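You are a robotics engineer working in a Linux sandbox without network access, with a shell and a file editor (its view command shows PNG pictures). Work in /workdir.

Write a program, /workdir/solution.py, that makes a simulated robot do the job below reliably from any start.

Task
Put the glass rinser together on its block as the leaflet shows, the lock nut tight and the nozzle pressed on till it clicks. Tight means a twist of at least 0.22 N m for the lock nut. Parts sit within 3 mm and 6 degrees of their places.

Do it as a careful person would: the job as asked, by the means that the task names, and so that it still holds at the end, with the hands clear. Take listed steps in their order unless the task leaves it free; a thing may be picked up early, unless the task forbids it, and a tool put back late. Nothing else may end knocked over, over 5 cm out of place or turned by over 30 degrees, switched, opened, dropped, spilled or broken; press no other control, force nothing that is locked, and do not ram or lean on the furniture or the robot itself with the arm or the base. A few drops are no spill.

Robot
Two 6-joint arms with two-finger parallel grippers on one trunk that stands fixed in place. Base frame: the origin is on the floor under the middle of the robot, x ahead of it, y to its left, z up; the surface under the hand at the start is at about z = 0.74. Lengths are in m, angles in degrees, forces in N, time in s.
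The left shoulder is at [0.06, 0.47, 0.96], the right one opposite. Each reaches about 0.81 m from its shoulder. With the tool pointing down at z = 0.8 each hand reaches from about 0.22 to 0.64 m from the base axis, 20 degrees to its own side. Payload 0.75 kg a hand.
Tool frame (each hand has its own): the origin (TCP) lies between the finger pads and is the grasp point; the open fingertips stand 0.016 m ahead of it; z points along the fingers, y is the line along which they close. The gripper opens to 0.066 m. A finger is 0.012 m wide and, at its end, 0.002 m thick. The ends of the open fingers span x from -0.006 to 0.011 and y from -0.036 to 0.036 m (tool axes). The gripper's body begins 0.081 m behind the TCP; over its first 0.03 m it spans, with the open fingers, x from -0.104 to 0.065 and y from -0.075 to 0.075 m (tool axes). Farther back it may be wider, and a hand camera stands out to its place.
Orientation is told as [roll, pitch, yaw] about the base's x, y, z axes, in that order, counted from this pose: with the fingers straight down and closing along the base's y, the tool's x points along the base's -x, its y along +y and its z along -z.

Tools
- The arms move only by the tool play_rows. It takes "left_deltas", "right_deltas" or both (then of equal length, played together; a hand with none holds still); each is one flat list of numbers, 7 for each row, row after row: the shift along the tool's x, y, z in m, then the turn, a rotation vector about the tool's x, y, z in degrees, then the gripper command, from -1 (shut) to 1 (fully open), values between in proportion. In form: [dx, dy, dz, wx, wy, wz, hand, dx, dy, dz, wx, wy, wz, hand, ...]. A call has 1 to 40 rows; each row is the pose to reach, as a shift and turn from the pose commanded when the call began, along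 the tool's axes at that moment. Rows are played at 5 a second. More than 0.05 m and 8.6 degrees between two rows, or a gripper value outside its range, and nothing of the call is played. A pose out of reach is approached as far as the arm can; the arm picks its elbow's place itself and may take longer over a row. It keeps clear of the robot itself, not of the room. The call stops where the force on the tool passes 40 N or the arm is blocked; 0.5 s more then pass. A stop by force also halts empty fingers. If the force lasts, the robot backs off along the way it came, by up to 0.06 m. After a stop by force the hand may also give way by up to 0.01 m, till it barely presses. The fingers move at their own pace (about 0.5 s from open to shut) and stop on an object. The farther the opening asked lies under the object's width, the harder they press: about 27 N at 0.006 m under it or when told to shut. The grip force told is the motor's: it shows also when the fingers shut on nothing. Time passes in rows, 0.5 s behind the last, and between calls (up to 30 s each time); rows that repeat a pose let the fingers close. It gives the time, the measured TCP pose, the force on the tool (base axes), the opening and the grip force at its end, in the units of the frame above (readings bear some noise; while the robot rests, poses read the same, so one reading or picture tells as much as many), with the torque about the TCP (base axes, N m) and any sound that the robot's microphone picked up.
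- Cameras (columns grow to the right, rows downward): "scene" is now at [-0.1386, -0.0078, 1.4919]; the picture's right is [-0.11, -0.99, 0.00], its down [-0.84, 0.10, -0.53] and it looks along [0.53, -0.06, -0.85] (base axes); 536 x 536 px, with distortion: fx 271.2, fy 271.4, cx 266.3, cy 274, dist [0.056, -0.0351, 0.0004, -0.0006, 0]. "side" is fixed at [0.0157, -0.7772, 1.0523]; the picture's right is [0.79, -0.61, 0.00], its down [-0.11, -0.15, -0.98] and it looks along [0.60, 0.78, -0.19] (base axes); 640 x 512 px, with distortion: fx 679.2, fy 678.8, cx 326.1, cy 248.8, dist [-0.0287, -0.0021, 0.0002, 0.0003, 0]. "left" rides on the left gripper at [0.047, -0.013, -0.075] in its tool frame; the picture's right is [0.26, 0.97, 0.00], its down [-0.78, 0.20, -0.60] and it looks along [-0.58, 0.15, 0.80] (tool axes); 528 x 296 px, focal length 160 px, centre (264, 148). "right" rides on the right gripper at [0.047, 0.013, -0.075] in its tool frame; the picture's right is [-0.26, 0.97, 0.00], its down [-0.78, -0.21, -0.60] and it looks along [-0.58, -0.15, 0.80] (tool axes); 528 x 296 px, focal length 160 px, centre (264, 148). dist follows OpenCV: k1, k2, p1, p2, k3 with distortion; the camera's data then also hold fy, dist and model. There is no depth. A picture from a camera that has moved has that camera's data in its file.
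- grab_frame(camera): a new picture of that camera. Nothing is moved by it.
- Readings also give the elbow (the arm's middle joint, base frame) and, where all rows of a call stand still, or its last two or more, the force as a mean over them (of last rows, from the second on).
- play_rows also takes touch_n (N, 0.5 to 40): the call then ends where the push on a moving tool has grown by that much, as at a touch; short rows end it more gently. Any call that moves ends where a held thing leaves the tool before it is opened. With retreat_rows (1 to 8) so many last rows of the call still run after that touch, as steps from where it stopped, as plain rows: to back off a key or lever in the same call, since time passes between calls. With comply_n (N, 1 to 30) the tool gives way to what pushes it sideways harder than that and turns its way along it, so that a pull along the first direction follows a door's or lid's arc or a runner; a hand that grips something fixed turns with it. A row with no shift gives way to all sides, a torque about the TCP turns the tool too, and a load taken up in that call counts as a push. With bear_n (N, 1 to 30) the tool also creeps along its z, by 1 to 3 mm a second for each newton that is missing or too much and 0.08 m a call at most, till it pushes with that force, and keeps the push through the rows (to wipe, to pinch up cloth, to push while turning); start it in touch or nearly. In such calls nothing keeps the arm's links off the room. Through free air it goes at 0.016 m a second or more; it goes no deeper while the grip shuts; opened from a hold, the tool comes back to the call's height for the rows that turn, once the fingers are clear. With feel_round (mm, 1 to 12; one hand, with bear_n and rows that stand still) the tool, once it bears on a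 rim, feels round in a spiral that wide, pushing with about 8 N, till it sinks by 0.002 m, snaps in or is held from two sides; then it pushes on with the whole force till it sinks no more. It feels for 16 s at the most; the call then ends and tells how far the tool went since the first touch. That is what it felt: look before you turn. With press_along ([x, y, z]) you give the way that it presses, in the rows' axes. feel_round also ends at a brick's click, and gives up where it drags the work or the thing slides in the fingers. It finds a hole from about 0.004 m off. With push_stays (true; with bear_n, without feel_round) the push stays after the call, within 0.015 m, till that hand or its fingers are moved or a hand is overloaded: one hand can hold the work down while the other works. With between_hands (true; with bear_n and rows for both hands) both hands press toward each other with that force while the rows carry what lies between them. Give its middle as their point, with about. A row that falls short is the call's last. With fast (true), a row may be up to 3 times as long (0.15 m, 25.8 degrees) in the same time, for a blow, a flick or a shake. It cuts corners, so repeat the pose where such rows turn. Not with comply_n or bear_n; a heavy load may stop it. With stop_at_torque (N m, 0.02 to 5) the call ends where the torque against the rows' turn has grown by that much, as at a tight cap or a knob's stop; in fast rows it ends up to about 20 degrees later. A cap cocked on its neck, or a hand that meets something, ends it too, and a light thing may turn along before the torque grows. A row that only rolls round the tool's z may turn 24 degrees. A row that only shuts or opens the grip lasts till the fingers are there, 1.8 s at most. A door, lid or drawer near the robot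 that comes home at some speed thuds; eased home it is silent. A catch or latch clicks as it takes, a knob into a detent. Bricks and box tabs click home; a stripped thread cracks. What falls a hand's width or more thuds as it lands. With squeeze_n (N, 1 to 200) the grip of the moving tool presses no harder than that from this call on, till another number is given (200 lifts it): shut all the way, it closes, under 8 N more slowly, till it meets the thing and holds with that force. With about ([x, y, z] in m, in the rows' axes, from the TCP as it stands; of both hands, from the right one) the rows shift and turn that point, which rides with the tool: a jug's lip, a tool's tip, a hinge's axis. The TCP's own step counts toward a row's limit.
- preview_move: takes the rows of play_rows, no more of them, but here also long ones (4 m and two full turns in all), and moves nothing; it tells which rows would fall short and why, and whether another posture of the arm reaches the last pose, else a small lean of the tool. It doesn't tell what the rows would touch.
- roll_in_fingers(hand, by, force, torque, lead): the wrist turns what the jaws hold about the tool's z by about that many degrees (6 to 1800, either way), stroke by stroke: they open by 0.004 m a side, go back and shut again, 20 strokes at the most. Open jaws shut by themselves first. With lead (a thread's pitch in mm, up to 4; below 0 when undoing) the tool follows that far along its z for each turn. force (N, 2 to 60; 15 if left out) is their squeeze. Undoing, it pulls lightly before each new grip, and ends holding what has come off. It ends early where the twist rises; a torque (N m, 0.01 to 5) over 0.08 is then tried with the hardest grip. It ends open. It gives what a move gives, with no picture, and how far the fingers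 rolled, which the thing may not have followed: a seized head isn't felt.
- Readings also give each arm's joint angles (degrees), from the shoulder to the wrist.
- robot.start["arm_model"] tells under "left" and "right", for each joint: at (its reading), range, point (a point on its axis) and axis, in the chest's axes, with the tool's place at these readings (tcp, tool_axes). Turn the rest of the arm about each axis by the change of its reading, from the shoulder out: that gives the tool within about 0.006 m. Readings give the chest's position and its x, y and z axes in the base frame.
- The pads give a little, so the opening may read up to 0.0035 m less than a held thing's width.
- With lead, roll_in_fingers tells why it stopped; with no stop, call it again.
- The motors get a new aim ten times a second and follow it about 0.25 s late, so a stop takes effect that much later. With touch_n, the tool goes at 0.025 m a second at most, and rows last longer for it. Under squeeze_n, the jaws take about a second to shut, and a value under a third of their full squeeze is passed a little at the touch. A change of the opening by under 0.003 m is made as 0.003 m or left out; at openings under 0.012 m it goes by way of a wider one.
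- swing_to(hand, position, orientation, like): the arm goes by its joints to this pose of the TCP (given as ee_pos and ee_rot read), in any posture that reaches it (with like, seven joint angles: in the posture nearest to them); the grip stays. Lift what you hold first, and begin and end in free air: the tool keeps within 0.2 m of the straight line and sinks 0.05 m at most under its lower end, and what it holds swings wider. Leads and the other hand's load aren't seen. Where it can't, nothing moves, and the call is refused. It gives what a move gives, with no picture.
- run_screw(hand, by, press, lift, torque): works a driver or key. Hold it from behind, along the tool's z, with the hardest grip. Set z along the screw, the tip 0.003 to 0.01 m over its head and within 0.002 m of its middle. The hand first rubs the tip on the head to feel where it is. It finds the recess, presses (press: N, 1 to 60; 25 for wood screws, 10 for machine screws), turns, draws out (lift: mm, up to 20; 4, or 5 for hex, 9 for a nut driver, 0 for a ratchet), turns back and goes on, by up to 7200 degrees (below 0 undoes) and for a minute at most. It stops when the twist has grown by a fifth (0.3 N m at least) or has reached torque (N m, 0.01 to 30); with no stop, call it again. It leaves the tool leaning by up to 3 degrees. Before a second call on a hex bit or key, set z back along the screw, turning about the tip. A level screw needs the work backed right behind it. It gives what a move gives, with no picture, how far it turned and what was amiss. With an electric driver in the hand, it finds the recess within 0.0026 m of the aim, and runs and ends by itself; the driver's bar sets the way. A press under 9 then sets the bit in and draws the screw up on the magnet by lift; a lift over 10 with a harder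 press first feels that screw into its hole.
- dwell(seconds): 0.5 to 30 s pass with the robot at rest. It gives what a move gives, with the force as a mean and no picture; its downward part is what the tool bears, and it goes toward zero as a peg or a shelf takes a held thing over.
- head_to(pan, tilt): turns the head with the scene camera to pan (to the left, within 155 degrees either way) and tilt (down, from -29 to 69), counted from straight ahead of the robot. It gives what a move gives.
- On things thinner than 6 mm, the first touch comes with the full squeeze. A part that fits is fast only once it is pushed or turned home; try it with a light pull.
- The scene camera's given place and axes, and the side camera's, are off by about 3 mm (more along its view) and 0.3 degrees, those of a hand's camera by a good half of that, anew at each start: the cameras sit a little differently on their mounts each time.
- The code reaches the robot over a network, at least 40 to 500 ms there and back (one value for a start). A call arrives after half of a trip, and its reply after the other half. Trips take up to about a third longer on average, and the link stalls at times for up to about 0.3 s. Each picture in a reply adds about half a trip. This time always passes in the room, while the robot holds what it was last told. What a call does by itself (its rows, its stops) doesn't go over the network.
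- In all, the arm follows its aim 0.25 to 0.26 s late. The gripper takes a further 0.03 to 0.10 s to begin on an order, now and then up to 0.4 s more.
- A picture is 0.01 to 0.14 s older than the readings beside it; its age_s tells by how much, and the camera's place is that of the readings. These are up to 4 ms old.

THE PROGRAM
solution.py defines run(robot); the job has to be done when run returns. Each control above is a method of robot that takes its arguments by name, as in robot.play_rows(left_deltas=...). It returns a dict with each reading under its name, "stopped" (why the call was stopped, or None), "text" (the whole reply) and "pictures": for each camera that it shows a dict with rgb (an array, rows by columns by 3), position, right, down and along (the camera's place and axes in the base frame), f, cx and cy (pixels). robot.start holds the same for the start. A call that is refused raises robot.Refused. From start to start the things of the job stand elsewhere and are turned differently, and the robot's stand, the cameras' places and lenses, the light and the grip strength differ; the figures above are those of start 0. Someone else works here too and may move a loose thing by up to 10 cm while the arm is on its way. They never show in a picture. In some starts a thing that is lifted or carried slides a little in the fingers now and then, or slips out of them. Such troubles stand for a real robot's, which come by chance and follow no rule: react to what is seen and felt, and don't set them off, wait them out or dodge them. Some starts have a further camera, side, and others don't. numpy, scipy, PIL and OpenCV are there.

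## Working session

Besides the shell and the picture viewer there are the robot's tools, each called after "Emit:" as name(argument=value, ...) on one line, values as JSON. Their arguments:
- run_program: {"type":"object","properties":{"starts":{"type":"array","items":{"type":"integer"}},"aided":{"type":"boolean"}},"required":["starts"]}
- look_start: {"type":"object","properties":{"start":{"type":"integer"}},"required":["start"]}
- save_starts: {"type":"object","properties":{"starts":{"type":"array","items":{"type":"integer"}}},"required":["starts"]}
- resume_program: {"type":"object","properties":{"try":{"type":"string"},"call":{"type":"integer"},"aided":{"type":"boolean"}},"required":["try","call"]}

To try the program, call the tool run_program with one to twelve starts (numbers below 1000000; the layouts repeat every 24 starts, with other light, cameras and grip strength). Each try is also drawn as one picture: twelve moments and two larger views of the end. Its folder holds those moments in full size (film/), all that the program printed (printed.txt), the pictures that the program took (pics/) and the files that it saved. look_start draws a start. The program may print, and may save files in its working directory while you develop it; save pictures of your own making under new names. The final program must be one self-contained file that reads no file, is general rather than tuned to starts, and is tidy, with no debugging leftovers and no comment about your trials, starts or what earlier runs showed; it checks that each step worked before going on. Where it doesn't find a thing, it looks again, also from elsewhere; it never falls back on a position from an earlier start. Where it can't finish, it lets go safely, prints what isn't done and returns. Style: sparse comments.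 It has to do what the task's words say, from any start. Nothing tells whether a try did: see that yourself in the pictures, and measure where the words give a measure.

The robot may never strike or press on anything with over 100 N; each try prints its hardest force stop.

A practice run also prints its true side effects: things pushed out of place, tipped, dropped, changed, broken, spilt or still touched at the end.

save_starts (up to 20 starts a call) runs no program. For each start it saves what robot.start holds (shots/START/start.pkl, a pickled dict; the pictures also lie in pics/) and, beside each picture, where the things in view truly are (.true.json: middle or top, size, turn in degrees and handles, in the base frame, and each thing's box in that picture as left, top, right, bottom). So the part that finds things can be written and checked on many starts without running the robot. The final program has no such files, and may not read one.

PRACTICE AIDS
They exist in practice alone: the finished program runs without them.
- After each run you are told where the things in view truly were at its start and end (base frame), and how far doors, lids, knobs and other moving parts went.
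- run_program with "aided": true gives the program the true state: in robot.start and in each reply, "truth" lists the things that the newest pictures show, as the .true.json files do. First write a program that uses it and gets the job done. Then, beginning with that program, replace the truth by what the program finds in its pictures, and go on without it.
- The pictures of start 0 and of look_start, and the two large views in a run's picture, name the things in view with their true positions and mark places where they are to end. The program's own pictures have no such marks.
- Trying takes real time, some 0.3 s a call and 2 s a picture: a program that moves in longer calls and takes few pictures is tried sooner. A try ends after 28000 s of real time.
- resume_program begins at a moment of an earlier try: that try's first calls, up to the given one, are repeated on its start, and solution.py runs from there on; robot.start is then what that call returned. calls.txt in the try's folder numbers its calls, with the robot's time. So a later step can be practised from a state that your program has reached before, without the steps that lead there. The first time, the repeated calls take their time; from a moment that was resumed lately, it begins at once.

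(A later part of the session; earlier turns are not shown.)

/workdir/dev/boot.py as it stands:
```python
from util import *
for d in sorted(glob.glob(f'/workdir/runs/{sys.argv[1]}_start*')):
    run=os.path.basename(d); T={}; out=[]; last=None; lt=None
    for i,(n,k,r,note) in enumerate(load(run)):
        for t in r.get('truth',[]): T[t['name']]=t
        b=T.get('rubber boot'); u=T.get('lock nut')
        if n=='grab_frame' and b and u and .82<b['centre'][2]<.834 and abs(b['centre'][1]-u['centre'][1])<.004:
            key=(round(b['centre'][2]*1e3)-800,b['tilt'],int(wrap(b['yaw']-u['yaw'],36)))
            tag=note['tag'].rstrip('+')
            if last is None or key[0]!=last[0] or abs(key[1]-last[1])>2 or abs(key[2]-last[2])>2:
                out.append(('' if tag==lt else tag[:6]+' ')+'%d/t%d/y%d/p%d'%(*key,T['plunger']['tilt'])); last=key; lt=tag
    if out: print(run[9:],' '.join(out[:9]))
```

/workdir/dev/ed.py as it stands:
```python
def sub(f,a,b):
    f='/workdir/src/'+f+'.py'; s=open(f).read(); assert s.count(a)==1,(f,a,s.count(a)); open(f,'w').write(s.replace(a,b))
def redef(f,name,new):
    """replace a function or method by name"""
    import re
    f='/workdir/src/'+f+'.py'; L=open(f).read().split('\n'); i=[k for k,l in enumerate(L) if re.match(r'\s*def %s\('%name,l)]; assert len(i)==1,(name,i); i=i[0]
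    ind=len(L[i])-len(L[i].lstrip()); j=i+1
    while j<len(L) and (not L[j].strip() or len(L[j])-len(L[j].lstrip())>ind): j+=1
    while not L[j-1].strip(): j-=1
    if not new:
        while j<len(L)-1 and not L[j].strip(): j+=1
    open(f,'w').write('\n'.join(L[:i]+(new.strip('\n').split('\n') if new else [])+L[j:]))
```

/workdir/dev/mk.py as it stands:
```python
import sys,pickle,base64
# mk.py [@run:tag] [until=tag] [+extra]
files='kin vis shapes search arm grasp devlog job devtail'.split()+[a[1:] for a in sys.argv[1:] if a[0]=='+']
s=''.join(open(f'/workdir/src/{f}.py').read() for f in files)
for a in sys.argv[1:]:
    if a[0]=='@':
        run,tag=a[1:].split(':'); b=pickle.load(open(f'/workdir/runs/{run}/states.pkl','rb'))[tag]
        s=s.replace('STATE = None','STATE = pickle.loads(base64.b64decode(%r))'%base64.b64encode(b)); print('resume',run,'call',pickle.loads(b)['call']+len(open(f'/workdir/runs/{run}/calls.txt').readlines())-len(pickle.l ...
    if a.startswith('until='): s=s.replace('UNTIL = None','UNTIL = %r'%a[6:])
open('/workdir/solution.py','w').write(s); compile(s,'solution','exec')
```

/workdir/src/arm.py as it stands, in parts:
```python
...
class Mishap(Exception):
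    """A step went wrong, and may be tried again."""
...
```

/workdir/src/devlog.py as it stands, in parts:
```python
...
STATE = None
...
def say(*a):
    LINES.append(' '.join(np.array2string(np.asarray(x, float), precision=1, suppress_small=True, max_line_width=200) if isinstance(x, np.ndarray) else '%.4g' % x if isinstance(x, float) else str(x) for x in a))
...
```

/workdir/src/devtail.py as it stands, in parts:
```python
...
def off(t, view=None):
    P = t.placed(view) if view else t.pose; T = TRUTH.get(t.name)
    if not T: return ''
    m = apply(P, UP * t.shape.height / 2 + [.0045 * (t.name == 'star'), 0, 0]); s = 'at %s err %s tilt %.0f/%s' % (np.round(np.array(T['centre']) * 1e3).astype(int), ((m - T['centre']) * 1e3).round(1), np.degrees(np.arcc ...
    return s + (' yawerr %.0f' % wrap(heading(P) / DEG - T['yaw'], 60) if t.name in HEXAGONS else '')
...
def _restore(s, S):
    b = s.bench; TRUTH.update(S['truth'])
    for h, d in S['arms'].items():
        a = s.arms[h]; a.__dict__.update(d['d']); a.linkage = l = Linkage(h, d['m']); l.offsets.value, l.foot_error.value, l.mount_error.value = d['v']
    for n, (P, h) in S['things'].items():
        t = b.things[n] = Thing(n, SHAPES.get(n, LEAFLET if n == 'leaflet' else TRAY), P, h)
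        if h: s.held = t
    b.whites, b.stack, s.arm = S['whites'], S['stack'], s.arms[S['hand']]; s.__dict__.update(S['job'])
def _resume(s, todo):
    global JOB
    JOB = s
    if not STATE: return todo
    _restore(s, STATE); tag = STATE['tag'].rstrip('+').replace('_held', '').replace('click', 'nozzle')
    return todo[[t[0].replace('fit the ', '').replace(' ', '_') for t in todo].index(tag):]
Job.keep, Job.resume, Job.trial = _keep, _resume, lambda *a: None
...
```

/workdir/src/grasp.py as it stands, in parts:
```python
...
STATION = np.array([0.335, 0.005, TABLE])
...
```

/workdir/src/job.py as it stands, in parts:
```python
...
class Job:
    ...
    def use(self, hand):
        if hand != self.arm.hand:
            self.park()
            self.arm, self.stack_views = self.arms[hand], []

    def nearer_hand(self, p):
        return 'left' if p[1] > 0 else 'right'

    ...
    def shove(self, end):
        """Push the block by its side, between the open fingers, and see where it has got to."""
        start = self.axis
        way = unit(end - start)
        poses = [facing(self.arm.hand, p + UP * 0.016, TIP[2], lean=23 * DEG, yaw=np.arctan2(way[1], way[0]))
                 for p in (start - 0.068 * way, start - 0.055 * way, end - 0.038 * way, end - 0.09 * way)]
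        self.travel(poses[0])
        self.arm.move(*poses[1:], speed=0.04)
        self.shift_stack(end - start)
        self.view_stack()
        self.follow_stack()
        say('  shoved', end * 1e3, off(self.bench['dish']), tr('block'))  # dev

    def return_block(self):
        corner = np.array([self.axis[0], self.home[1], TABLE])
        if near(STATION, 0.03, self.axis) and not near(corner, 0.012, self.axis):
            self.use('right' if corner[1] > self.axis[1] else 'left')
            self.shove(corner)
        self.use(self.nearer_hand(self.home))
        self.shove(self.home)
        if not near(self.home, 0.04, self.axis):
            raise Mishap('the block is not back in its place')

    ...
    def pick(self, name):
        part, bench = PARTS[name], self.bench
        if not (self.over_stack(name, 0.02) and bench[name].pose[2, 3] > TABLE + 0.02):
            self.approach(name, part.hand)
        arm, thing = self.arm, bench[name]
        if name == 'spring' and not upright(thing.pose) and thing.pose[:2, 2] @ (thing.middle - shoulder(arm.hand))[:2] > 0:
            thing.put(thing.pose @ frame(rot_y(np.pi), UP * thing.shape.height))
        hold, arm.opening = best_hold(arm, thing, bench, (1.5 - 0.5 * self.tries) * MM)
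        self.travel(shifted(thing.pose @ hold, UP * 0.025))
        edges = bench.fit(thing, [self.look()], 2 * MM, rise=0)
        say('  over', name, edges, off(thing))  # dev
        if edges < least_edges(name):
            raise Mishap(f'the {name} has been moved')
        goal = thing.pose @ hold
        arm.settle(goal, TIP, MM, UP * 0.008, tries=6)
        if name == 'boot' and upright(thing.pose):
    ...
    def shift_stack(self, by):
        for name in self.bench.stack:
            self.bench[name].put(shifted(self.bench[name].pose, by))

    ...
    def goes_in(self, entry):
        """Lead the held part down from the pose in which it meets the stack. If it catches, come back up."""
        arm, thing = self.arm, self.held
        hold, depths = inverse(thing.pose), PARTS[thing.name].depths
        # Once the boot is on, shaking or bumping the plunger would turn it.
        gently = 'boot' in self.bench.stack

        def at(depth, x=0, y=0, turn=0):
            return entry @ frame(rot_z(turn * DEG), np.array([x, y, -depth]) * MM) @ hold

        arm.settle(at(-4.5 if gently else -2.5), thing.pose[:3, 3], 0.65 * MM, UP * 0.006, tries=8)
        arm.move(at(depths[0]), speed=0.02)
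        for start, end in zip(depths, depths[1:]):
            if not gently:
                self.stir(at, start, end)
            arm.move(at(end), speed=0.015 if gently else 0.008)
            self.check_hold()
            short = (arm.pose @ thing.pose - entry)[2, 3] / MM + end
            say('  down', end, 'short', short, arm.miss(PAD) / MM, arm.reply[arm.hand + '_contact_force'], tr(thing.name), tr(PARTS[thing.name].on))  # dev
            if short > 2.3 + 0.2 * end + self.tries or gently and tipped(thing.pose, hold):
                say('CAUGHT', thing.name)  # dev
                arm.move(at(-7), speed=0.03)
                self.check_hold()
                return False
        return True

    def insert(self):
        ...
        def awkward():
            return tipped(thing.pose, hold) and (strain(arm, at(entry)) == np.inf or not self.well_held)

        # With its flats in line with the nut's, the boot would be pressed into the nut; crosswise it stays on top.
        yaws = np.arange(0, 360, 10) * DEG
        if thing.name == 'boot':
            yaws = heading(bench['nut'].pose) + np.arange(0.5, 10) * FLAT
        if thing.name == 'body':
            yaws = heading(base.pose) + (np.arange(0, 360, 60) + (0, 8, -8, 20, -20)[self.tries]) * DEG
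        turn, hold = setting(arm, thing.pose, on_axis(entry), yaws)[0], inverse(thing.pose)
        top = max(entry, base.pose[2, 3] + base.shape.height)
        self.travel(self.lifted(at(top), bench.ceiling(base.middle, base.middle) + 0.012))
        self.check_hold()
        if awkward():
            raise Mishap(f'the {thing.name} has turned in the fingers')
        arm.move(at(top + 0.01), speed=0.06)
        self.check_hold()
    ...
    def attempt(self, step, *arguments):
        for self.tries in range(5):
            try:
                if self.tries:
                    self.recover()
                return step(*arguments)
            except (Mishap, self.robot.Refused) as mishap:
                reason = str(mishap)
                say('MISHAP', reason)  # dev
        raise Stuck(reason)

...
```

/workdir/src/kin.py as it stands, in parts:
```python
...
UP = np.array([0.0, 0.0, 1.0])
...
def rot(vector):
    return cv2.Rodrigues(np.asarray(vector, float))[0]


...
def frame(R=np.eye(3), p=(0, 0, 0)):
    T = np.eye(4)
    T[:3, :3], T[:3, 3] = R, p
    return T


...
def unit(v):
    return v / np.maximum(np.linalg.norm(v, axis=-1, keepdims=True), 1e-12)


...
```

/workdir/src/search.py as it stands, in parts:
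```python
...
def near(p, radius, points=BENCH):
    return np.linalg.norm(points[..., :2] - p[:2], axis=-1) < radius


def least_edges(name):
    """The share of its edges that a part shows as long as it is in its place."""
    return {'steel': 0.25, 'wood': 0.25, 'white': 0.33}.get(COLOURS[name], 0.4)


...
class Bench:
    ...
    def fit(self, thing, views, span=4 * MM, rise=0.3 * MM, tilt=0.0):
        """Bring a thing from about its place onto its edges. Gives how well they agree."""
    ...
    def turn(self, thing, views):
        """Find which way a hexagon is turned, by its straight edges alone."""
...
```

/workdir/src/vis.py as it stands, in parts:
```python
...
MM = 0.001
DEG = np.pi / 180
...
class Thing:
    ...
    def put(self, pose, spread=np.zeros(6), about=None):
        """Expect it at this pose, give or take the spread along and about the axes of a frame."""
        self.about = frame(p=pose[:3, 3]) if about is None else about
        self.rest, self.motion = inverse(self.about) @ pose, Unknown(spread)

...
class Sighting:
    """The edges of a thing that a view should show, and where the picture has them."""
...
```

```bash
cd /workdir/src; python3 - <<'E'
exec(open('../dev/ed.py').read())
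redef('job','follow_stack','''
    def shown(self, thing):
        return max(Sighting(view, thing, self.bench).share for view in self.stack_views)

    def follow_block(self):
        """Move the whole stack to where its widest part is seen."""
        widest = self.bench['dish' if 'dish' in self.bench.stack else 'block']
        if self.shown(widest) > 0.3:
            pose = widest.pose
            for span in (28 * MM, 4 * MM):
                edges = self.bench.fit(widest, self.stack_views, span, 0)
            place = widest.pose[:3, 3]
            widest.put(pose)
            say('  widest', edges, (place - pose[:3, 3]) / MM)  # dev
            self.block_lost = edges < least_edges(widest.name) or len(self.bench.stack) == 1 and not near(STATION, 0.02, place)
            if self.block_lost:
                raise Mishap('the block has been moved')
            self.shift_stack(place - pose[:3, 3])

    def follow_stack(self):
        """Bring the places of the mounted parts up to date."""
        bench = self.bench
        self.follow_block()
        for thing in [bench[name] for name in bench.stack if name not in ('ball', 'spring')]:
            if self.shown(thing) > 0.15:
                pose = thing.pose
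                edges = bench.fit(thing, self.stack_views, 3 * MM, 0, 3 * DEG * (thing.name in ('plunger', 'star')))
                thing.put(thing.pose if edges > 0.35 else pose)
                say('  stack', thing.name, edges, off(thing))  # dev
        if bench.stack == ['block']:
            bench.turn(bench['block'], self.stack_views)
        if 'star' in bench.stack:
            # The star hides the plunger, but shows how it leans.
            pivot = self.axis + UP * 0.068
            lean = unit(bench['star'].middle - pivot)
            bench['plunger'].put(frame(rot(np.cross(UP, lean)), pivot - 8 * MM * lean))
''')
sub('job',"(0, 8, -8, 20, -20)[self.tries]","(0, 8, -8, 20, -20)[self.tries % 5]")
sub('job',"0.2 * end + self.tries or","0.2 * end + 0.4 * self.tries or")
sub('job',"for self.tries in range(5):","for self.tries in range(7):")
sub('job',"(1.5 - 0.5 * self.tries) * MM","(1.5 - 0.5 * (self.tries % 4)) * MM")
sub('job',"""        self.use(self.nearer_hand(self.home))
        self.shove(self.home)
""","""        if not near(self.home, 0.03, self.axis):
            self.use(self.nearer_hand(self.home))
            self.shove(self.home)
""")
sub('devtail',"s.__dict__.update(S['job'])","s.__dict__.update(S['job'])")
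sub('devtail',"""    return todo[[t[0]""","""    if STATE['tag'].rstrip('+').endswith('_held'):
        pick, held = s.pick, s.held; s.held = None; s.stack_views = [None]
        def once(name): s.held = held; del s.pick
        s.pick = once; s.hand_for = lambda name, usual: (s.__dict__.pop('hand_for'), s.arm.hand)[1]
    return todo[[t[0]""")
E
python3 ../dev/mk.py @050_start118:nozzle; python3 ../dev/mk.py @050_start112:body until=ball;  python3 ../dev/mk.py @050_start124:dish until=washer; python3 ../dev/mk.py
```

```text
resume 050_start118 call 518
resume 050_start112 call 54
resume 050_start124 call 238
```

Emit:
run_program(starts=[112,124,109,111,113,114,115,120,121,122,123,125], aided=true)

```text
start 112: the program ran to its end; ended at 1256 s after 561 calls; force stops 0; side effects: none; picture: runs/051_start112/film.png
truly, at the start (base frame, m): holding block middle [0.581, 0.038, 0.76], turned 169.0 degrees; valve body middle [0.578, 0.418, 0.765], turned 160.0 degrees; valve ball middle [0.682, 0.259, 0.746], turned 75.0 degrees; valve spring middle [0.491, 0.226, 0.753], turned -122.0 degrees; plunger middle [0.425, 0.327, 0.771], turned -116.0 degrees; rubber seal middle [0.538, 0.257, 0.755], turned -90.0 degrees; drip dish middle [0.593, -0.215, 0.754], turned -90.0 degrees; fibre washer middle [0.538, 0.179, 0.754], turned -90.0 degrees; rubber boot middle [0.58, 0.335, 0.752], turned 145.0 degrees; press star middle [0.472, -0.123, 0.76], turned -90.0 degrees; lock nut middle [0.62, 0.249, 0.75], turned 170.0 degrees; spray nozzle middle [0.463, -0.235, 0.756], turned -90.0 degrees; parts tray middle [0.538, -0.175, 0.751], turned -90.0 degrees; parts tray middle [0.538, 0.255, 0.748], turned -90.0 degrees; glass rinser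 leaflet middle [0.802, 0.065, 0.873], turned -90.0 degrees
truly, at the end (base frame, m): holding block middle [0.577, 0.022, 0.76], turned 171.0 degrees; valve body middle [0.576, 0.022, 0.791], turned 111.0 degrees; valve ball middle [0.576, 0.023, 0.776], turned -18.0 degrees; valve spring middle [0.577, 0.022, 0.791], turned -166.0 degrees; plunger middle [0.575, 0.021, 0.827], turned -159.0 degrees; rubber seal middle [0.576, 0.023, 0.798], turned -154.0 degrees; drip dish middle [0.576, 0.022, 0.81], turned -57.0 degrees; fibre washer middle [0.576, 0.022, 0.805], turned -66.0 degrees; rubber boot middle [0.575, 0.021, 0.827], turned 100.0 degrees; press star middle [0.576, 0.017, 0.839], turned -59.0 degrees; lock nut middle [0.576, 0.022, 0.813], turned 116.0 degrees; spray nozzle middle [0.574, 0.02, 0.856], turned -63.0 degrees; parts tray middle [0.534, 0.256, 0.748], turned -90.0 degrees; parts tray middle [0.538, -0.175, 0.751], turned -90.0 degrees

start 124: the program ran to its end; ended at 1475 s after 648 calls; force stops 0; side effects: none; picture: runs/051_start124/film.png
truly, at the start (base frame, m): holding block middle [0.529, 0.097, 0.76], turned 100.0 degrees; valve body middle [0.439, 0.231, 0.769], turned -18.0 degrees; valve ball middle [0.417, 0.315, 0.75], turned 58.0 degrees; valve spring middle [0.498, 0.405, 0.753], turned -155.0 degrees; plunger middle [0.611, 0.34, 0.771], turned -175.0 degrees; rubber seal middle [0.538, 0.307, 0.755], turned -90.0 degrees; drip dish middle [0.593, -0.165, 0.754], turned -90.0 degrees; fibre washer middle [0.538, 0.229, 0.754], turned -90.0 degrees; rubber boot middle [0.472, 0.468, 0.748], turned -173.0 degrees; press star middle [0.472, -0.073, 0.76], turned -90.0 degrees; lock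 nut middle [0.608, 0.277, 0.75], turned 61.0 degrees; spray nozzle middle [0.463, -0.185, 0.756], turned -90.0 degrees; parts tray middle [0.538, 0.305, 0.748], turned -90.0 degrees; parts tray middle [0.538, -0.125, 0.751], turned -90.0 degrees; glass rinser leaflet middle [0.811, 0.186, 0.873], turned -88.0 degrees
truly, at the end (base frame, m): holding block middle [0.526, 0.082, 0.76], turned 105.0 degrees; valve body middle [0.525, 0.082, 0.791], turned -75.0 degrees; valve ball middle [0.525, 0.083, 0.776], turned -18.0 degrees; valve spring middle [0.526, 0.082, 0.791], turned 123.0 degrees; plunger middle [0.525, 0.081, 0.827], turned 123.0 degrees; rubber seal middle [0.526, 0.082, 0.798], turned -159.0 degrees; drip dish middle [0.525, 0.083, 0.81], turned -32.0 degrees; fibre washer middle [0.525, 0.083, 0.805], turned -64.0 degrees; rubber boot middle [0.524, 0.081, 0.827], turned 119.0 degrees; press star middle [0.524, 0.077, 0.839], turned -96.0 degrees; lock nut middle [0.525, 0.082, 0.813], turned -6.0 degrees; spray nozzle middle [0.524, 0.08, 0.856], turned -67.0 degrees; parts tray middle [0.538, 0.305, 0.748], turned -90.0 degrees; parts tray middle [0.538, -0.125, 0.751], turned -90.0 degrees

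start 109: the program ran to its end; ended at 1150 s after 552 calls; force stops 0; side effects: none; picture: runs/051_start109/film.png
truly, at the start (base frame, m): holding block middle [0.489, -0.062, 0.76], turned -81.0 degrees; valve body middle [0.403, 0.316, 0.765], turned 1.0 degrees; valve spring middle [0.416, 0.249, 0.753], turned 47.0 degrees; plunger middle [0.547, 0.323, 0.767], turned -56.0 degrees; rubber seal middle [0.538, 0.157, 0.755], turned -90.0 degrees; drip dish middle [0.593, -0.315, 0.754], turned -90.0 degrees; fibre washer middle [0.538, 0.079, 0.754], turned -90.0 degrees; rubber boot middle [0.486, 0.225, 0.752], turned 43.0 degrees; press star middle [0.472, -0.223, 0.76], turned -90.0 degrees; lock nut middle [0.61, 0.133, 0.75], turned -108.0 degrees; spray nozzle middle [0.463, -0.335, 0.756], turned -90.0 degrees; parts tray middle [0.538, 0.155, 0.748], turned -90.0 degrees; parts tray middle [0.538, -0.275, 0.751], turned -90.0 degrees
truly, at the end (base frame, m): holding block middle [0.486, -0.052, 0.76], turned -81.0 degrees; valve body middle [0.486, -0.052, 0.791], turned -21.0 degrees; valve spring middle [0.485, -0.052, 0.791], turned -25.0 degrees; plunger middle [0.486, -0.051, 0.827], turned -111.0 degrees; rubber seal middle [0.485, -0.053, 0.798], turned -148.0 degrees; drip dish middle [0.486, -0.053, 0.81], turned -50.0 degrees; fibre washer middle [0.486, -0.052, 0.805], turned -60.0 degrees; rubber boot middle [0.485, -0.052, 0.827], turned 30.0 degrees; press star middle [0.489, -0.051, 0.84], turned -28.0 degrees; lock nut middle [0.486, -0.052, 0.813], turned -138.0 degrees; spray nozzle middle [0.485, -0.049, 0.856], turned -47.0 degrees; parts tray middle [0.538, -0.275, 0.751], turned -90.0 degrees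; parts tray middle [0.538, 0.155, 0.748], turned -90.0 degrees

start 111: the program ran to its end; ended at 1394 s after 671 calls; force stops 0; side effects: none; picture: runs/051_start111/film.png
truly, at the start (base frame, m): holding block middle [0.487, -0.057, 0.76], turned -90.0 degrees; valve body middle [0.458, 0.323, 0.765], turned -132.0 degrees; valve ball middle [0.605, 0.219, 0.75], turned 35.0 degrees; valve spring middle [0.52, 0.262, 0.753], turned 34.0 degrees; plunger middle [0.64, 0.323, 0.767], turned -133.0 degrees; rubber seal middle [0.538, 0.157, 0.755], turned -90.0 degrees; drip dish middle [0.583, -0.326, 0.754], turned -96.0 degrees; fibre washer middle [0.538, 0.079, 0.754], turned -90.0 degrees; rubber boot middle [0.624, 0.09, 0.752], turned -174.0 degrees; press star middle [0.471, -0.223, 0.76], turned -96.0 degrees; lock nut middle [0.55, 0.311, 0.746], turned 80.0 degrees; spray nozzle middle [0.451, -0.333, 0.756], turned -96.0 degrees; parts tray middle [0.532, -0.281, 0.751], turned -96.0 degrees; parts tray middle [0.538, 0.155, 0.748], turned -90.0 degrees
truly, at the end (base frame, m): holding block middle [0.483, -0.045, 0.76], turned -99.0 degrees; valve body middle [0.482, -0.045, 0.791], turned -159.0 degrees; valve ball middle [0.482, -0.046, 0.776], turned -17.0 degrees; valve spring middle [0.483, -0.045, 0.791], turned 82.0 degrees; plunger middle [0.483, -0.044, 0.827], turned 174.0 degrees; rubber seal middle [0.482, -0.045, 0.798], turned -144.0 degrees; drip dish middle [0.482, -0.046, 0.81], turned -45.0 degrees; fibre washer middle [0.482, -0.045, 0.805], turned -56.0 degrees; rubber boot middle [0.483, -0.044, 0.827], turned 160.0 degrees; press star middle [0.486, -0.045, 0.84], turned -39.0 degrees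; lock nut middle [0.482, -0.045, 0.813], turned 43.0 degrees; spray nozzle middle [0.483, -0.042, 0.856], turned -45.0 degrees; parts tray middle [0.532, -0.281, 0.751], turned -96.0 degrees; parts tray middle [0.538, 0.155, 0.748], turned -90.0 degrees

start 113: the program ran to its end; ended at 1389 s after 553 calls; force stops 0; side effects: none; picture: runs/051_start113/film.png
truly, at the start (base frame, m): holding block middle [0.503, -0.06, 0.76], turned -78.0 degrees; valve body middle [0.532, 0.326, 0.765], turned -85.0 degrees; valve ball middle [0.486, 0.089, 0.75], turned 75.0 degrees; valve spring middle [0.625, 0.262, 0.753], turned 5.0 degrees; plunger middle [0.663, 0.089, 0.771], turned -90.0 degrees; rubber seal middle [0.538, 0.157, 0.755], turned -90.0 degrees; drip dish middle [0.602, -0.32, 0.754], turned -91.0 degrees; fibre washer middle [0.538, 0.079, 0.754], turned -90.0 degrees; rubber boot middle [0.577, 0.254, 0.752], turned -125.0 degrees; press star middle [0.482, -0.227, 0.76], turned -91.0 degrees; lock nut middle [0.62, 0.161, 0.75], turned 137.0 degrees; spray nozzle middle [0.472, -0.338, 0.756], turned -91.0 degrees; parts tray middle [0.538, 0.155, 0.748], turned -90.0 degrees; parts tray middle [0.548, -0.279, 0.751], turned -91.0 degrees
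truly, at the end (base frame, m): holding block middle [0.498, -0.049, 0.76], turned -60.0 degrees; valve body middle [0.498, -0.05, 0.791], turned -121.0 degrees; valve ball middle [0.498, -0.049, 0.776], turned 48.0 degrees; valve spring middle [0.498, -0.05, 0.791], turned 150.0 degrees; plunger middle [0.496, -0.05, 0.827], turned -60.0 degrees; rubber seal middle [0.498, -0.049, 0.798], turned -150.0 degrees; drip dish middle [0.497, -0.049, 0.81], turned -52.0 degrees; fibre washer middle [0.498, -0.049, 0.805], turned -62.0 degrees; rubber boot middle [0.496, -0.05, 0.827], turned -98.0 degrees; press star middle [0.494, -0.053, 0.839], turned -131.0 degrees; lock nut middle [0.498, -0.05, 0.813], turned 97.0 degrees; spray nozzle middle [0.494, -0.051, 0.856], turned -47.0 degrees; parts tray middle [0.548, -0.279, 0.751], turned -91.0 degrees; parts tray middle [0.538, 0.155, 0.748], turned -90.0 degrees

start 114: the program ran to its end; ended at 1372 s after 630 calls; force stops 0; side effects: none; picture: runs/051_start114/film.png
truly, at the start (base frame, m): holding block middle [0.452, -0.068, 0.76], turned 83.0 degrees; valve body middle [0.468, 0.183, 0.769], turned 97.0 degrees; valve spring middle [0.412, 0.263, 0.753], turned 162.0 degrees; plunger middle [0.516, 0.295, 0.767], turned 116.0 degrees; rubber seal middle [0.538, 0.157, 0.755], turned -90.0 degrees; drip dish middle [0.593, -0.315, 0.754], turned -90.0 degrees; fibre washer middle [0.538, 0.079, 0.754], turned -90.0 degrees; rubber boot middle [0.651, 0.184, 0.752], turned -45.0 degrees; press star middle [0.472, -0.223, 0.76], turned -90.0 degrees; lock nut middle [0.615, 0.251, 0.75], turned 164.0 degrees; spray nozzle middle [0.463, -0.335, 0.756], turned -90.0 degrees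; parts tray middle [0.538, 0.155, 0.748], turned -90.0 degrees; parts tray middle [0.538, -0.275, 0.751], turned -90.0 degrees
truly, at the end (base frame, m): holding block middle [0.449, -0.058, 0.76], turned 76.0 degrees; valve body middle [0.448, -0.058, 0.791], turned 75.0 degrees; plunger middle [0.447, -0.058, 0.827], turned 75.0 degrees; rubber seal middle [0.448, -0.058, 0.798], turned -77.0 degrees; drip dish middle [0.447, -0.059, 0.81], turned -52.0 degrees; fibre washer middle [0.449, -0.058, 0.805], turned -62.0 degrees; rubber boot middle [0.447, -0.058, 0.827], turned -97.0 degrees; press star middle [0.444, -0.062, 0.839], turned -109.0 degrees; lock nut middle [0.448, -0.058, 0.813], turned 175.0 degrees; spray nozzle middle [0.445, -0.058, 0.856], turned -45.0 degrees; parts tray middle [0.538, -0.275, 0.751], turned -90.0 degrees; parts tray middle [0.538, 0.155, 0.748], turned -90.0 degrees

start 115: the program ran to its end; ended at 1308 s after 571 calls; force stops 0; side effects: none; picture: runs/051_start115/film.png
truly, at the start (base frame, m): holding block middle [0.512, 0.045, 0.76], turned -90.0 degrees; valve body middle [0.651, 0.257, 0.769], turned 179.0 degrees; valve ball middle [0.448, 0.286, 0.75], turned -54.0 degrees; valve spring middle [0.497, 0.413, 0.749], turned 94.0 degrees; plunger middle [0.448, 0.411, 0.767], turned -119.0 degrees; rubber seal middle [0.538, 0.257, 0.755], turned -90.0 degrees; drip dish middle [0.593, -0.215, 0.754], turned -90.0 degrees; fibre washer middle [0.538, 0.179, 0.754], turned -90.0 degrees; rubber boot middle [0.58, 0.426, 0.748], turned -63.0 degrees; press star middle [0.472, -0.123, 0.76], turned -90.0 degrees; lock nut middle [0.62, 0.205, 0.75], turned -90.0 degrees;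 spray nozzle middle [0.463, -0.235, 0.756], turned -90.0 degrees; parts tray middle [0.538, 0.255, 0.748], turned -90.0 degrees; parts tray middle [0.538, -0.175, 0.751], turned -90.0 degrees
truly, at the end (base frame, m): holding block middle [0.506, 0.029, 0.76], turned -94.0 degrees; valve body middle [0.505, 0.029, 0.791], turned 145.0 degrees; valve ball middle [0.506, 0.028, 0.776], turned -108.0 degrees; valve spring middle [0.506, 0.028, 0.791], turned 24.0 degrees; plunger middle [0.505, 0.03, 0.827], turned 175.0 degrees; rubber seal middle [0.506, 0.029, 0.798], turned -154.0 degrees; drip dish middle [0.505, 0.029, 0.81], turned -58.0 degrees; fibre washer middle [0.505, 0.03, 0.805], turned -67.0 degrees; rubber boot middle [0.504, 0.03, 0.827], turned -147.0 degrees; press star middle [0.507, 0.028, 0.84], turned -44.0 degrees; lock nut middle [0.505, 0.029, 0.813], turned -135.0 degrees; spray nozzle middle [0.503, 0.031, 0.856], turned -70.0 degrees; parts tray middle [0.538, 0.255, 0.748], turned -90.0 degrees; parts tray middle [0.538, -0.175, 0.751], turned -90.0 degrees

start 120: the program ran to its end; ended at 1794 s after 723 calls; force stops 0; side effects: none; picture: runs/051_start120/film.png
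truly, at the start (base frame, m): holding block middle [0.502, -0.051, 0.76], turned -92.0 degrees; valve body middle [0.458, 0.085, 0.769], turned -90.0 degrees; valve ball middle [0.579, 0.32, 0.746], turned -176.0 degrees; valve spring middle [0.523, 0.303, 0.749], turned -96.0 degrees; plunger middle [0.443, 0.169, 0.771], turned 10.0 degrees; rubber seal middle [0.538, 0.157, 0.755], turned -90.0 degrees; drip dish middle [0.599, -0.309, 0.754], turned -92.0 degrees; fibre washer middle [0.538, 0.079, 0.754], turned -90.0 degrees; rubber boot middle [0.437, 0.263, 0.752], turned -60.0 degrees; press star middle [0.482, -0.213, 0.76], turned -92.0 degrees; lock nut middle [0.643, 0.244, 0.75], turned -95.0 degrees; spray nozzle middle [0.469, -0.324, 0.756], turned -92.0 degrees; parts tray middle [0.546, -0.267, 0.751], turned -92.0 degrees; parts tray middle [0.538, 0.155, 0.748], turned -90.0 degrees
truly, at the end (base frame, m): holding block middle [0.497, -0.037, 0.76], turned -95.0 degrees; valve body middle [0.496, -0.037, 0.791], turned -95.0 degrees; valve ball middle [0.495, -0.037, 0.776], turned 131.0 degrees; valve spring middle [0.497, -0.037, 0.791], turned -124.0 degrees; plunger middle [0.497, -0.037, 0.827], turned -4.0 degrees; rubber seal middle [0.496, -0.037, 0.798], turned -151.0 degrees; drip dish middle [0.495, -0.037, 0.81], turned -53.0 degrees; fibre washer middle [0.496, -0.037, 0.805], turned -62.0 degrees; rubber boot middle [0.497, -0.037, 0.827], turned -39.0 degrees; press star middle [0.501, -0.04, 0.839], turned -41.0 degrees; lock nut middle [0.496, -0.037, 0.813], turned -125.0 degrees; spray nozzle middle [0.499, -0.038, 0.856], turned -48.0 degrees; parts tray middle [0.546, -0.267, 0.751], turned -92.0 degrees; parts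 tray middle [0.538, 0.156, 0.748], turned -90.0 degrees

start 121: the program ran to its end; ended at 1347 s after 565 calls; force stops 0; side effects: none; picture: runs/051_start121/film.png
truly, at the start (base frame, m): holding block middle [0.511, 0.049, 0.76], turned -92.0 degrees; valve body middle [0.477, 0.183, 0.769], turned -56.0 degrees; valve ball middle [0.582, 0.268, 0.75], turned -23.0 degrees; valve spring middle [0.558, 0.424, 0.749], turned 87.0 degrees; plunger middle [0.423, 0.304, 0.771], turned 132.0 degrees; rubber seal middle [0.538, 0.257, 0.755], turned -90.0 degrees; drip dish middle [0.594, -0.199, 0.754], turned -88.0 degrees; fibre washer middle [0.538, 0.179, 0.754], turned -90.0 degrees; rubber boot middle [0.396, 0.396, 0.748], turned 135.0 degrees; press star middle [0.47, -0.113, 0.76], turned -88.0 degrees; lock nut middle [0.579, 0.339, 0.75], turned -144.0 degrees; spray nozzle middle [0.465, -0.225, 0.756], turned -88.0 degrees; parts tray middle [0.538, 0.255, 0.748], turned -90.0 degrees; parts tray middle [0.538, -0.162, 0.751], turned -88.0 degrees
truly, at the end (base frame, m): holding block middle [0.508, 0.036, 0.76], turned -93.0 degrees; valve body middle [0.507, 0.036, 0.791], turned -93.0 degrees; valve ball middle [0.508, 0.035, 0.776], turned -77.0 degrees; valve spring middle [0.507, 0.036, 0.791], turned 2.0 degrees; plunger middle [0.506, 0.037, 0.827], turned 92.0 degrees; rubber seal middle [0.507, 0.037, 0.798], turned -152.0 degrees; drip dish middle [0.507, 0.037, 0.81], turned -46.0 degrees; fibre washer middle [0.507, 0.037, 0.805], turned -65.0 degrees; rubber boot middle [0.507, 0.037, 0.827], turned 134.0 degrees; press star middle [0.508, 0.036, 0.84], turned -37.0 degrees; lock nut middle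 [0.507, 0.036, 0.813], turned 154.0 degrees; spray nozzle middle [0.506, 0.039, 0.856], turned -60.0 degrees; parts tray middle [0.538, 0.255, 0.748], turned -90.0 degrees; parts tray middle [0.538, -0.162, 0.751], turned -88.0 degrees

start 122: the program ran to its end; ended at 1342 s after 587 calls; force stops 0; side effects: none; picture: runs/051_start122/film.png
truly, at the start (base frame, m): holding block middle [0.483, 0.09, 0.76], turned 11.0 degrees; valve body middle [0.591, 0.405, 0.769], turned 143.0 degrees; valve ball middle [0.495, 0.394, 0.75], turned 151.0 degrees; valve spring middle [0.447, 0.243, 0.753], turned 145.0 degrees; plunger middle [0.653, 0.234, 0.771], turned -23.0 degrees; rubber seal middle [0.538, 0.307, 0.755], turned -90.0 degrees; drip dish middle [0.599, -0.169, 0.754], turned -89.0 degrees; fibre washer middle [0.538, 0.229, 0.754], turned -90.0 degrees; rubber boot middle [0.643, 0.324, 0.752], turned -95.0 degrees; press star middle [0.477, -0.079, 0.76], turned -89.0 degrees; lock nut middle [0.468, 0.47, 0.746], turned -30.0 degrees; spray nozzle middle [0.47, -0.191, 0.756], turned -89.0 degrees; parts tray middle [0.538, 0.305, 0.748], turned -90.0 degrees; parts tray middle [0.544, -0.13, 0.751], turned -89.0 degrees
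truly, at the end (base frame, m): holding block middle [0.48, 0.08, 0.76], turned 7.0 degrees; valve body middle [0.48, 0.08, 0.791], turned 65.0 degrees; valve ball middle [0.48, 0.081, 0.776], turned 143.0 degrees; valve spring middle [0.481, 0.08, 0.791], turned 149.0 degrees; plunger middle [0.48, 0.079, 0.827], turned -83.0 degrees; rubber seal middle [0.481, 0.08, 0.798], turned -153.0 degrees; drip dish middle [0.48, 0.08, 0.81], turned -35.0 degrees; fibre washer middle [0.48, 0.08, 0.805], turned -65.0 degrees; rubber boot middle [0.48, 0.079, 0.827], turned -123.0 degrees; press star middle [0.483, 0.076, 0.839], turned -16.0 degrees; lock nut middle [0.48, 0.08, 0.813], turned -106.0 degrees; spray nozzle middle [0.48, 0.077, 0.856], turned -62.0 degrees; parts tray middle [0.538, 0.305, 0.748], turned -90.0 degrees; parts tray middle [0.544, -0.13, 0.751], turned -89.0 degrees

start 123: the program ran to its end; ended at 1305 s after 639 calls; force stops 0; side effects: none; picture: runs/051_start123/film.png
truly, at the start (base frame, m): holding block middle [0.462, 0.035, 0.76], turned -88.0 degrees; valve body middle [0.629, 0.265, 0.769], turned 142.0 degrees; valve ball middle [0.44, 0.286, 0.75], turned 61.0 degrees; valve spring middle [0.613, 0.202, 0.753], turned -159.0 degrees; plunger middle [0.61, 0.367, 0.771], turned 166.0 degrees; rubber seal middle [0.538, 0.257, 0.755], turned -90.0 degrees; drip dish middle [0.601, -0.216, 0.754], turned -87.0 degrees; fibre washer middle [0.538, 0.179, 0.754], turned -90.0 degrees; rubber boot middle [0.449, 0.419, 0.748], turned -179.0 degrees; press star middle [0.476, -0.13, 0.76], turned -87.0 degrees; lock nut middle [0.616, 0.423, 0.746], turned 20.0 degrees; spray nozzle middle [0.472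, -0.242, 0.756], turned -87.0 degrees; parts tray middle [0.544, -0.178, 0.751], turned -87.0 degrees
truly, at the end (base frame, m): holding block middle [0.453, 0.022, 0.76], turned -83.0 degrees; valve body middle [0.452, 0.022, 0.791], turned 95.0 degrees; valve ball middle [0.453, 0.022, 0.776], turned 55.0 degrees; valve spring middle [0.452, 0.022, 0.791], turned -161.0 degrees; plunger middle [0.451, 0.021, 0.827], turned 123.0 degrees; rubber seal middle [0.453, 0.022, 0.798], turned -154.0 degrees; drip dish middle [0.453, 0.022, 0.81], turned -36.0 degrees; fibre washer middle [0.453, 0.021, 0.805], turned -65.0 degrees; rubber boot middle [0.451, 0.021, 0.827], turned 134.0 degrees; press star middle [0.448, 0.018, 0.839], turned -135.0 degrees; lock nut middle [0.452, 0.022, 0.813], turned -35.0 degrees; spray nozzle middle [0.45, 0.02, 0.856], turned -53.0 degrees; parts tray middle [0.538, 0.255, 0.748], turned -90.0 degrees; parts tray middle [0.544, -0.178, 0.751], turned -87.0 degrees

start 125: the program ran to its end; ended at 1264 s after 589 calls; force stops 0; side effects: none; picture: runs/051_start125/film.png
truly, at the start (base frame, m): holding block middle [0.513, 0.04, 0.76], turned -90.0 degrees; valve body middle [0.488, 0.326, 0.769], turned 148.0 degrees; valve ball middle [0.478, 0.184, 0.75], turned 66.0 degrees; valve spring middle [0.664, 0.255, 0.753], turned 102.0 degrees; plunger middle [0.499, 0.428, 0.767], turned -4.0 degrees; rubber seal middle [0.538, 0.257, 0.755], turned -90.0 degrees; drip dish middle [0.593, -0.206, 0.754], turned -91.0 degrees; fibre washer middle [0.538, 0.179, 0.754], turned -90.0 degrees; rubber boot middle [0.556, 0.424, 0.748], turned -40.0 degrees; press star middle [0.474, -0.112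, 0.76], turned -91.0 degrees; lock nut middle [0.63, 0.317, 0.75], turned 159.0 degrees; spray nozzle middle [0.462, -0.223, 0.756], turned -91.0 degrees; parts tray middle [0.538, 0.255, 0.748], turned -90.0 degrees; parts tray middle [0.539, -0.165, 0.751], turned -91.0 degrees
truly, at the end (base frame, m): holding block middle [0.509, 0.029, 0.76], turned -98.0 degrees; valve body middle [0.509, 0.029, 0.791], turned 82.0 degrees; valve ball middle [0.508, 0.029, 0.776], turned 18.0 degrees; valve spring middle [0.509, 0.029, 0.791], turned 13.0 degrees; plunger middle [0.509, 0.03, 0.827], turned -68.0 degrees; rubber seal middle [0.509, 0.03, 0.798], turned -158.0 degrees; drip dish middle [0.509, 0.03, 0.81], turned -60.0 degrees; fibre washer middle [0.509, 0.03, 0.805], turned -70.0 degrees; rubber boot middle [0.509, 0.03, 0.827], turned -95.0 degrees; press star middle [0.513, 0.03, 0.84], turned -27.0 degrees; lock nut middle [0.509, 0.029, 0.813], turned 100.0 degrees; spray nozzle middle [0.51, 0.032, 0.856], turned -64.0 degrees; parts tray middle [0.538, 0.255, 0.748], turned -90.0 degrees; parts tray middle [0.539, -0.165, 0.751], turned -91.0 degrees
```

```bash
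cd /workdir/dev; mkdir -p ../bak/051; cp ../src/*.py ../bak/051/; python3 sum.py 051 700; python3 boot.py 051 | cut -c1-150; python3 flats.py 51 | grep -E "^(nut 0.05|boot 0.3 )"
```

```text
== 109 (L13) wall 1559 sim 1150.0 | 
== 111 (L15) wall 2056 sim 1393.8 | 
   CAUGHT nozzle x5; nozzle_held: the nozzle catches on the plunger; CAUGHT nozzle
== 112 (L16) wall 1681 sim 1255.7 | 
   search
== 113 (L17) wall 1855 sim 1388.6 | 
== 114 (L18) wall 2021 sim 1371.9 | 
   CAUGHT plunger x2; CAUGHT nozzle x3
== 115 (L19) wall 1846 sim 1308.3 | 
   search; CAUGHT nozzle; put_the_block_back ! 559 left hand out of reach, approached as far as the arm can: row 30 (
== 120 (L0) wall 2323 sim 1793.8 | 
   spring: the spring has been moved x2; search; nozzle: the nozzle is not in the fingers; search; nozzle: the nozzle has been moved; nozzle: the nozzle is not in the fingers x3; search
== 121 (L1) wall 1830 sim 1346.8 | 
   boot: the boot has been moved; CAUGHT nozzle x2
== 122 (L2) wall 1860 sim 1342.0 | 
   CAUGHT plunger; CAUGHT nozzle x3
== 123 (L3) wall 1943 sim 1305.1 | 
   CAUGHT nozzle x5; nozzle_held: the nozzle catches on the plunger; CAUGHT nozzle x2; put_the_block_back ! 628 left hand out of reach, approached as far as the arm can: row 29 (
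== 124 (L4) wall 2141 sim 1474.9 | 
   nut ! 322 stopped in row 5 (left hand): the held thing left the tool; the co; nut: stopped in row 5 (left hand): the held thing lef; nut: the nut has been moved; CAUGHT nozzle x3
== 125 (L5) wall 1849 sim 1263.5 | 
   CAUGHT washer; CAUGHT nozzle
109 boot_h 33/t3/y16/p6 27/t2/y17/p5 put_th 27/t4/y-14/p3
111 boot_h 31/t3/y13/p6 27/t0/y12/p4 nozzle 28/t3/y11/p6 27/t0/y11/p4 28/t5/y13/p7 27/t0/y14/p4 28/t4/y13/p6 27/t0/y13/p4 28/t4/y14/p6
112 boot_h 30/t4/y-18/p5 27/t0/y-18/p4
113 boot_h 32/t5/y-15/p4 27/t0/y-15/p4
114 boot_h 31/t1/y16/p4 27/t0/y17/p4
115 boot_h 32/t2/y-18/p5 27/t4/y-17/p2 nozzle 27/t0/y-12/p1
120 boot_h 31/t3/y17/p6 27/t0/y17/p4 star_h 27/t0/y-18/p5 27/t0/y17/p4 put_th 27/t0/y14/p3
121 boot_h 31/t3/y17/p4 27/t0/y-18/p4 put_th 27/t0/y16/p3
122 boot_h 31/t4/y-18/p4 27/t3/y-18/p3 star_h 27/t0/y17/p4 nozzle 28/t3/y-18/p6 27/t0/y-18/p3 27/t2/y17/p5 27/t1/y-18/p5
123 boot_h 33/t3/y-17/p4 26/t6/y-17/p1 nozzle 27/t1/y-14/p3 27/t4/y-13/p1 27/t1/y-14/p4 put_th 27/t0/y-11/p4
124 boot_h 28/t4/y17/p3 27/t0/y16/p2 nozzle 27/t3/y17/p5 27/t0/y17/p3 put_th 27/t0/y-17/p3 27/t0/y17/p3
125 boot_h 30/t3/y-18/p5 27/t3/y-18/p3 nozzle 27/t0/y-18/p4 put_th 27/t0/y-15/p3
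nut 0.05 [-2.1  0.2 -0.1  0.8  0.2 -0.2  0.3  0.5  0.   1.4 -0.7  0.2] 0.8
boot 0.3 [ 0.4  6.9  0.3 -2.6 -1.  -0.9  3.1  0.2  0.9  2.2  3.4  0.9] 2.39
```

```bash
cd /workdir; grep -h "twists" runs/051_start*/dev.txt | sed 's/ \[[0-9]*, [0-9]*\] / /g; s/\. / /g; s/  */ /g' | cut -c1-260
```

```text
 twists [ 0 20.5 30.5 24.5 31.5 22.5 33.5 25.5 33.5] idle 0.085 <nut [342, 6, 813] t0 y-144.0> <body [342, 6, 791] t0 y-27.0> <block [342, 6, 760] t0 y-84.0>
 twists [ 0 1.5 3.5 22.5 20.5 21.5 25.5 34.5 35.5 42.5] idle 0.125 <nut [335, 1, 813] t0 y32.0> <body [335, 1, 791] t0 y-170.0> <block [335, 1, 760] t0 y-106.0>
 twists [ 0 19 30 31 35 33.] idle 0.08 <nut [342, 6, 813] t0 y118.0> <body [342, 6, 791] t0 y113.0> <block [342, 6, 760] t0 y176.0>
 twists [ 0 10.5 20.5 19.5 32.5 28.5 27.5 30.5 29.5 27.5 23.5 24.5] idle 0.085 <nut [345, -1, 813] t0 y93.0> <body [344, -1, 791] t0 y-125.0> <block [344, -1, 760] t0 y-61.0>
 twists [ 0 4 20 27 36 27 19 23 18 18 16 22 38 39 45.] idle 0.1 <nut [341, 0, 813] t0 y170.0> <body [341, 0, 791] t0 y70.0> <block [341, 0, 760] t0 y74.0>
 twists [ 0 27 32 35 41.] idle 0.07 <nut [335, 8, 813] t0 y-133.0> <body [335, 8, 791] t0 y147.0> <block [335, 8, 760] t0 y-89.0>
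 twists [ 0 35.5 40.5 46.5] idle 0.115 <nut [342, 3, 813] t0 y-129.0> <body [342, 3, 791] t0 y-99.0> <block [342, 3, 760] t0 y-96.0>
 twists [ 0 13 25 31 32 34.] idle 0.11 <nut [344, 2, 813] t0 y153.0> <body [345, 2, 791] t0 y-94.0> <block [345, 2, 760] t0 y-90.0>
 twists [ 0 3.5 14.5 19.5 31.5 44.5 52.5] idle 0.105 <nut [339, 11, 813] t0 y-106.0> <body [339, 11, 791] t0 y65.0> <block [339, 11, 760] t0 y8.0>
 twists [ 0 10 27 26 33 34 41.] idle 0.09 <nut [343, 9, 813] t0 y-35.0> <body [343, 9, 791] t0 y95.0> <block [343, 9, 760] t0 y-81.0>
 twists [ 0 28 36 42 38.] idle 0.09 <nut [342, 11, 813] t0 y-6.0> <body [342, 11, 791] t0 y-75.0> <block [342, 11, 760] t0 y108.0>
 twists [ 0 5 4 19 21 20 26 30 35 30 29 46.] idle 0.1 <nut [342, 10, 813] t0 y102.0> <body [342, 10, 791] t0 y84.0> <block [342, 10, 760] t0 y-92.0>
```

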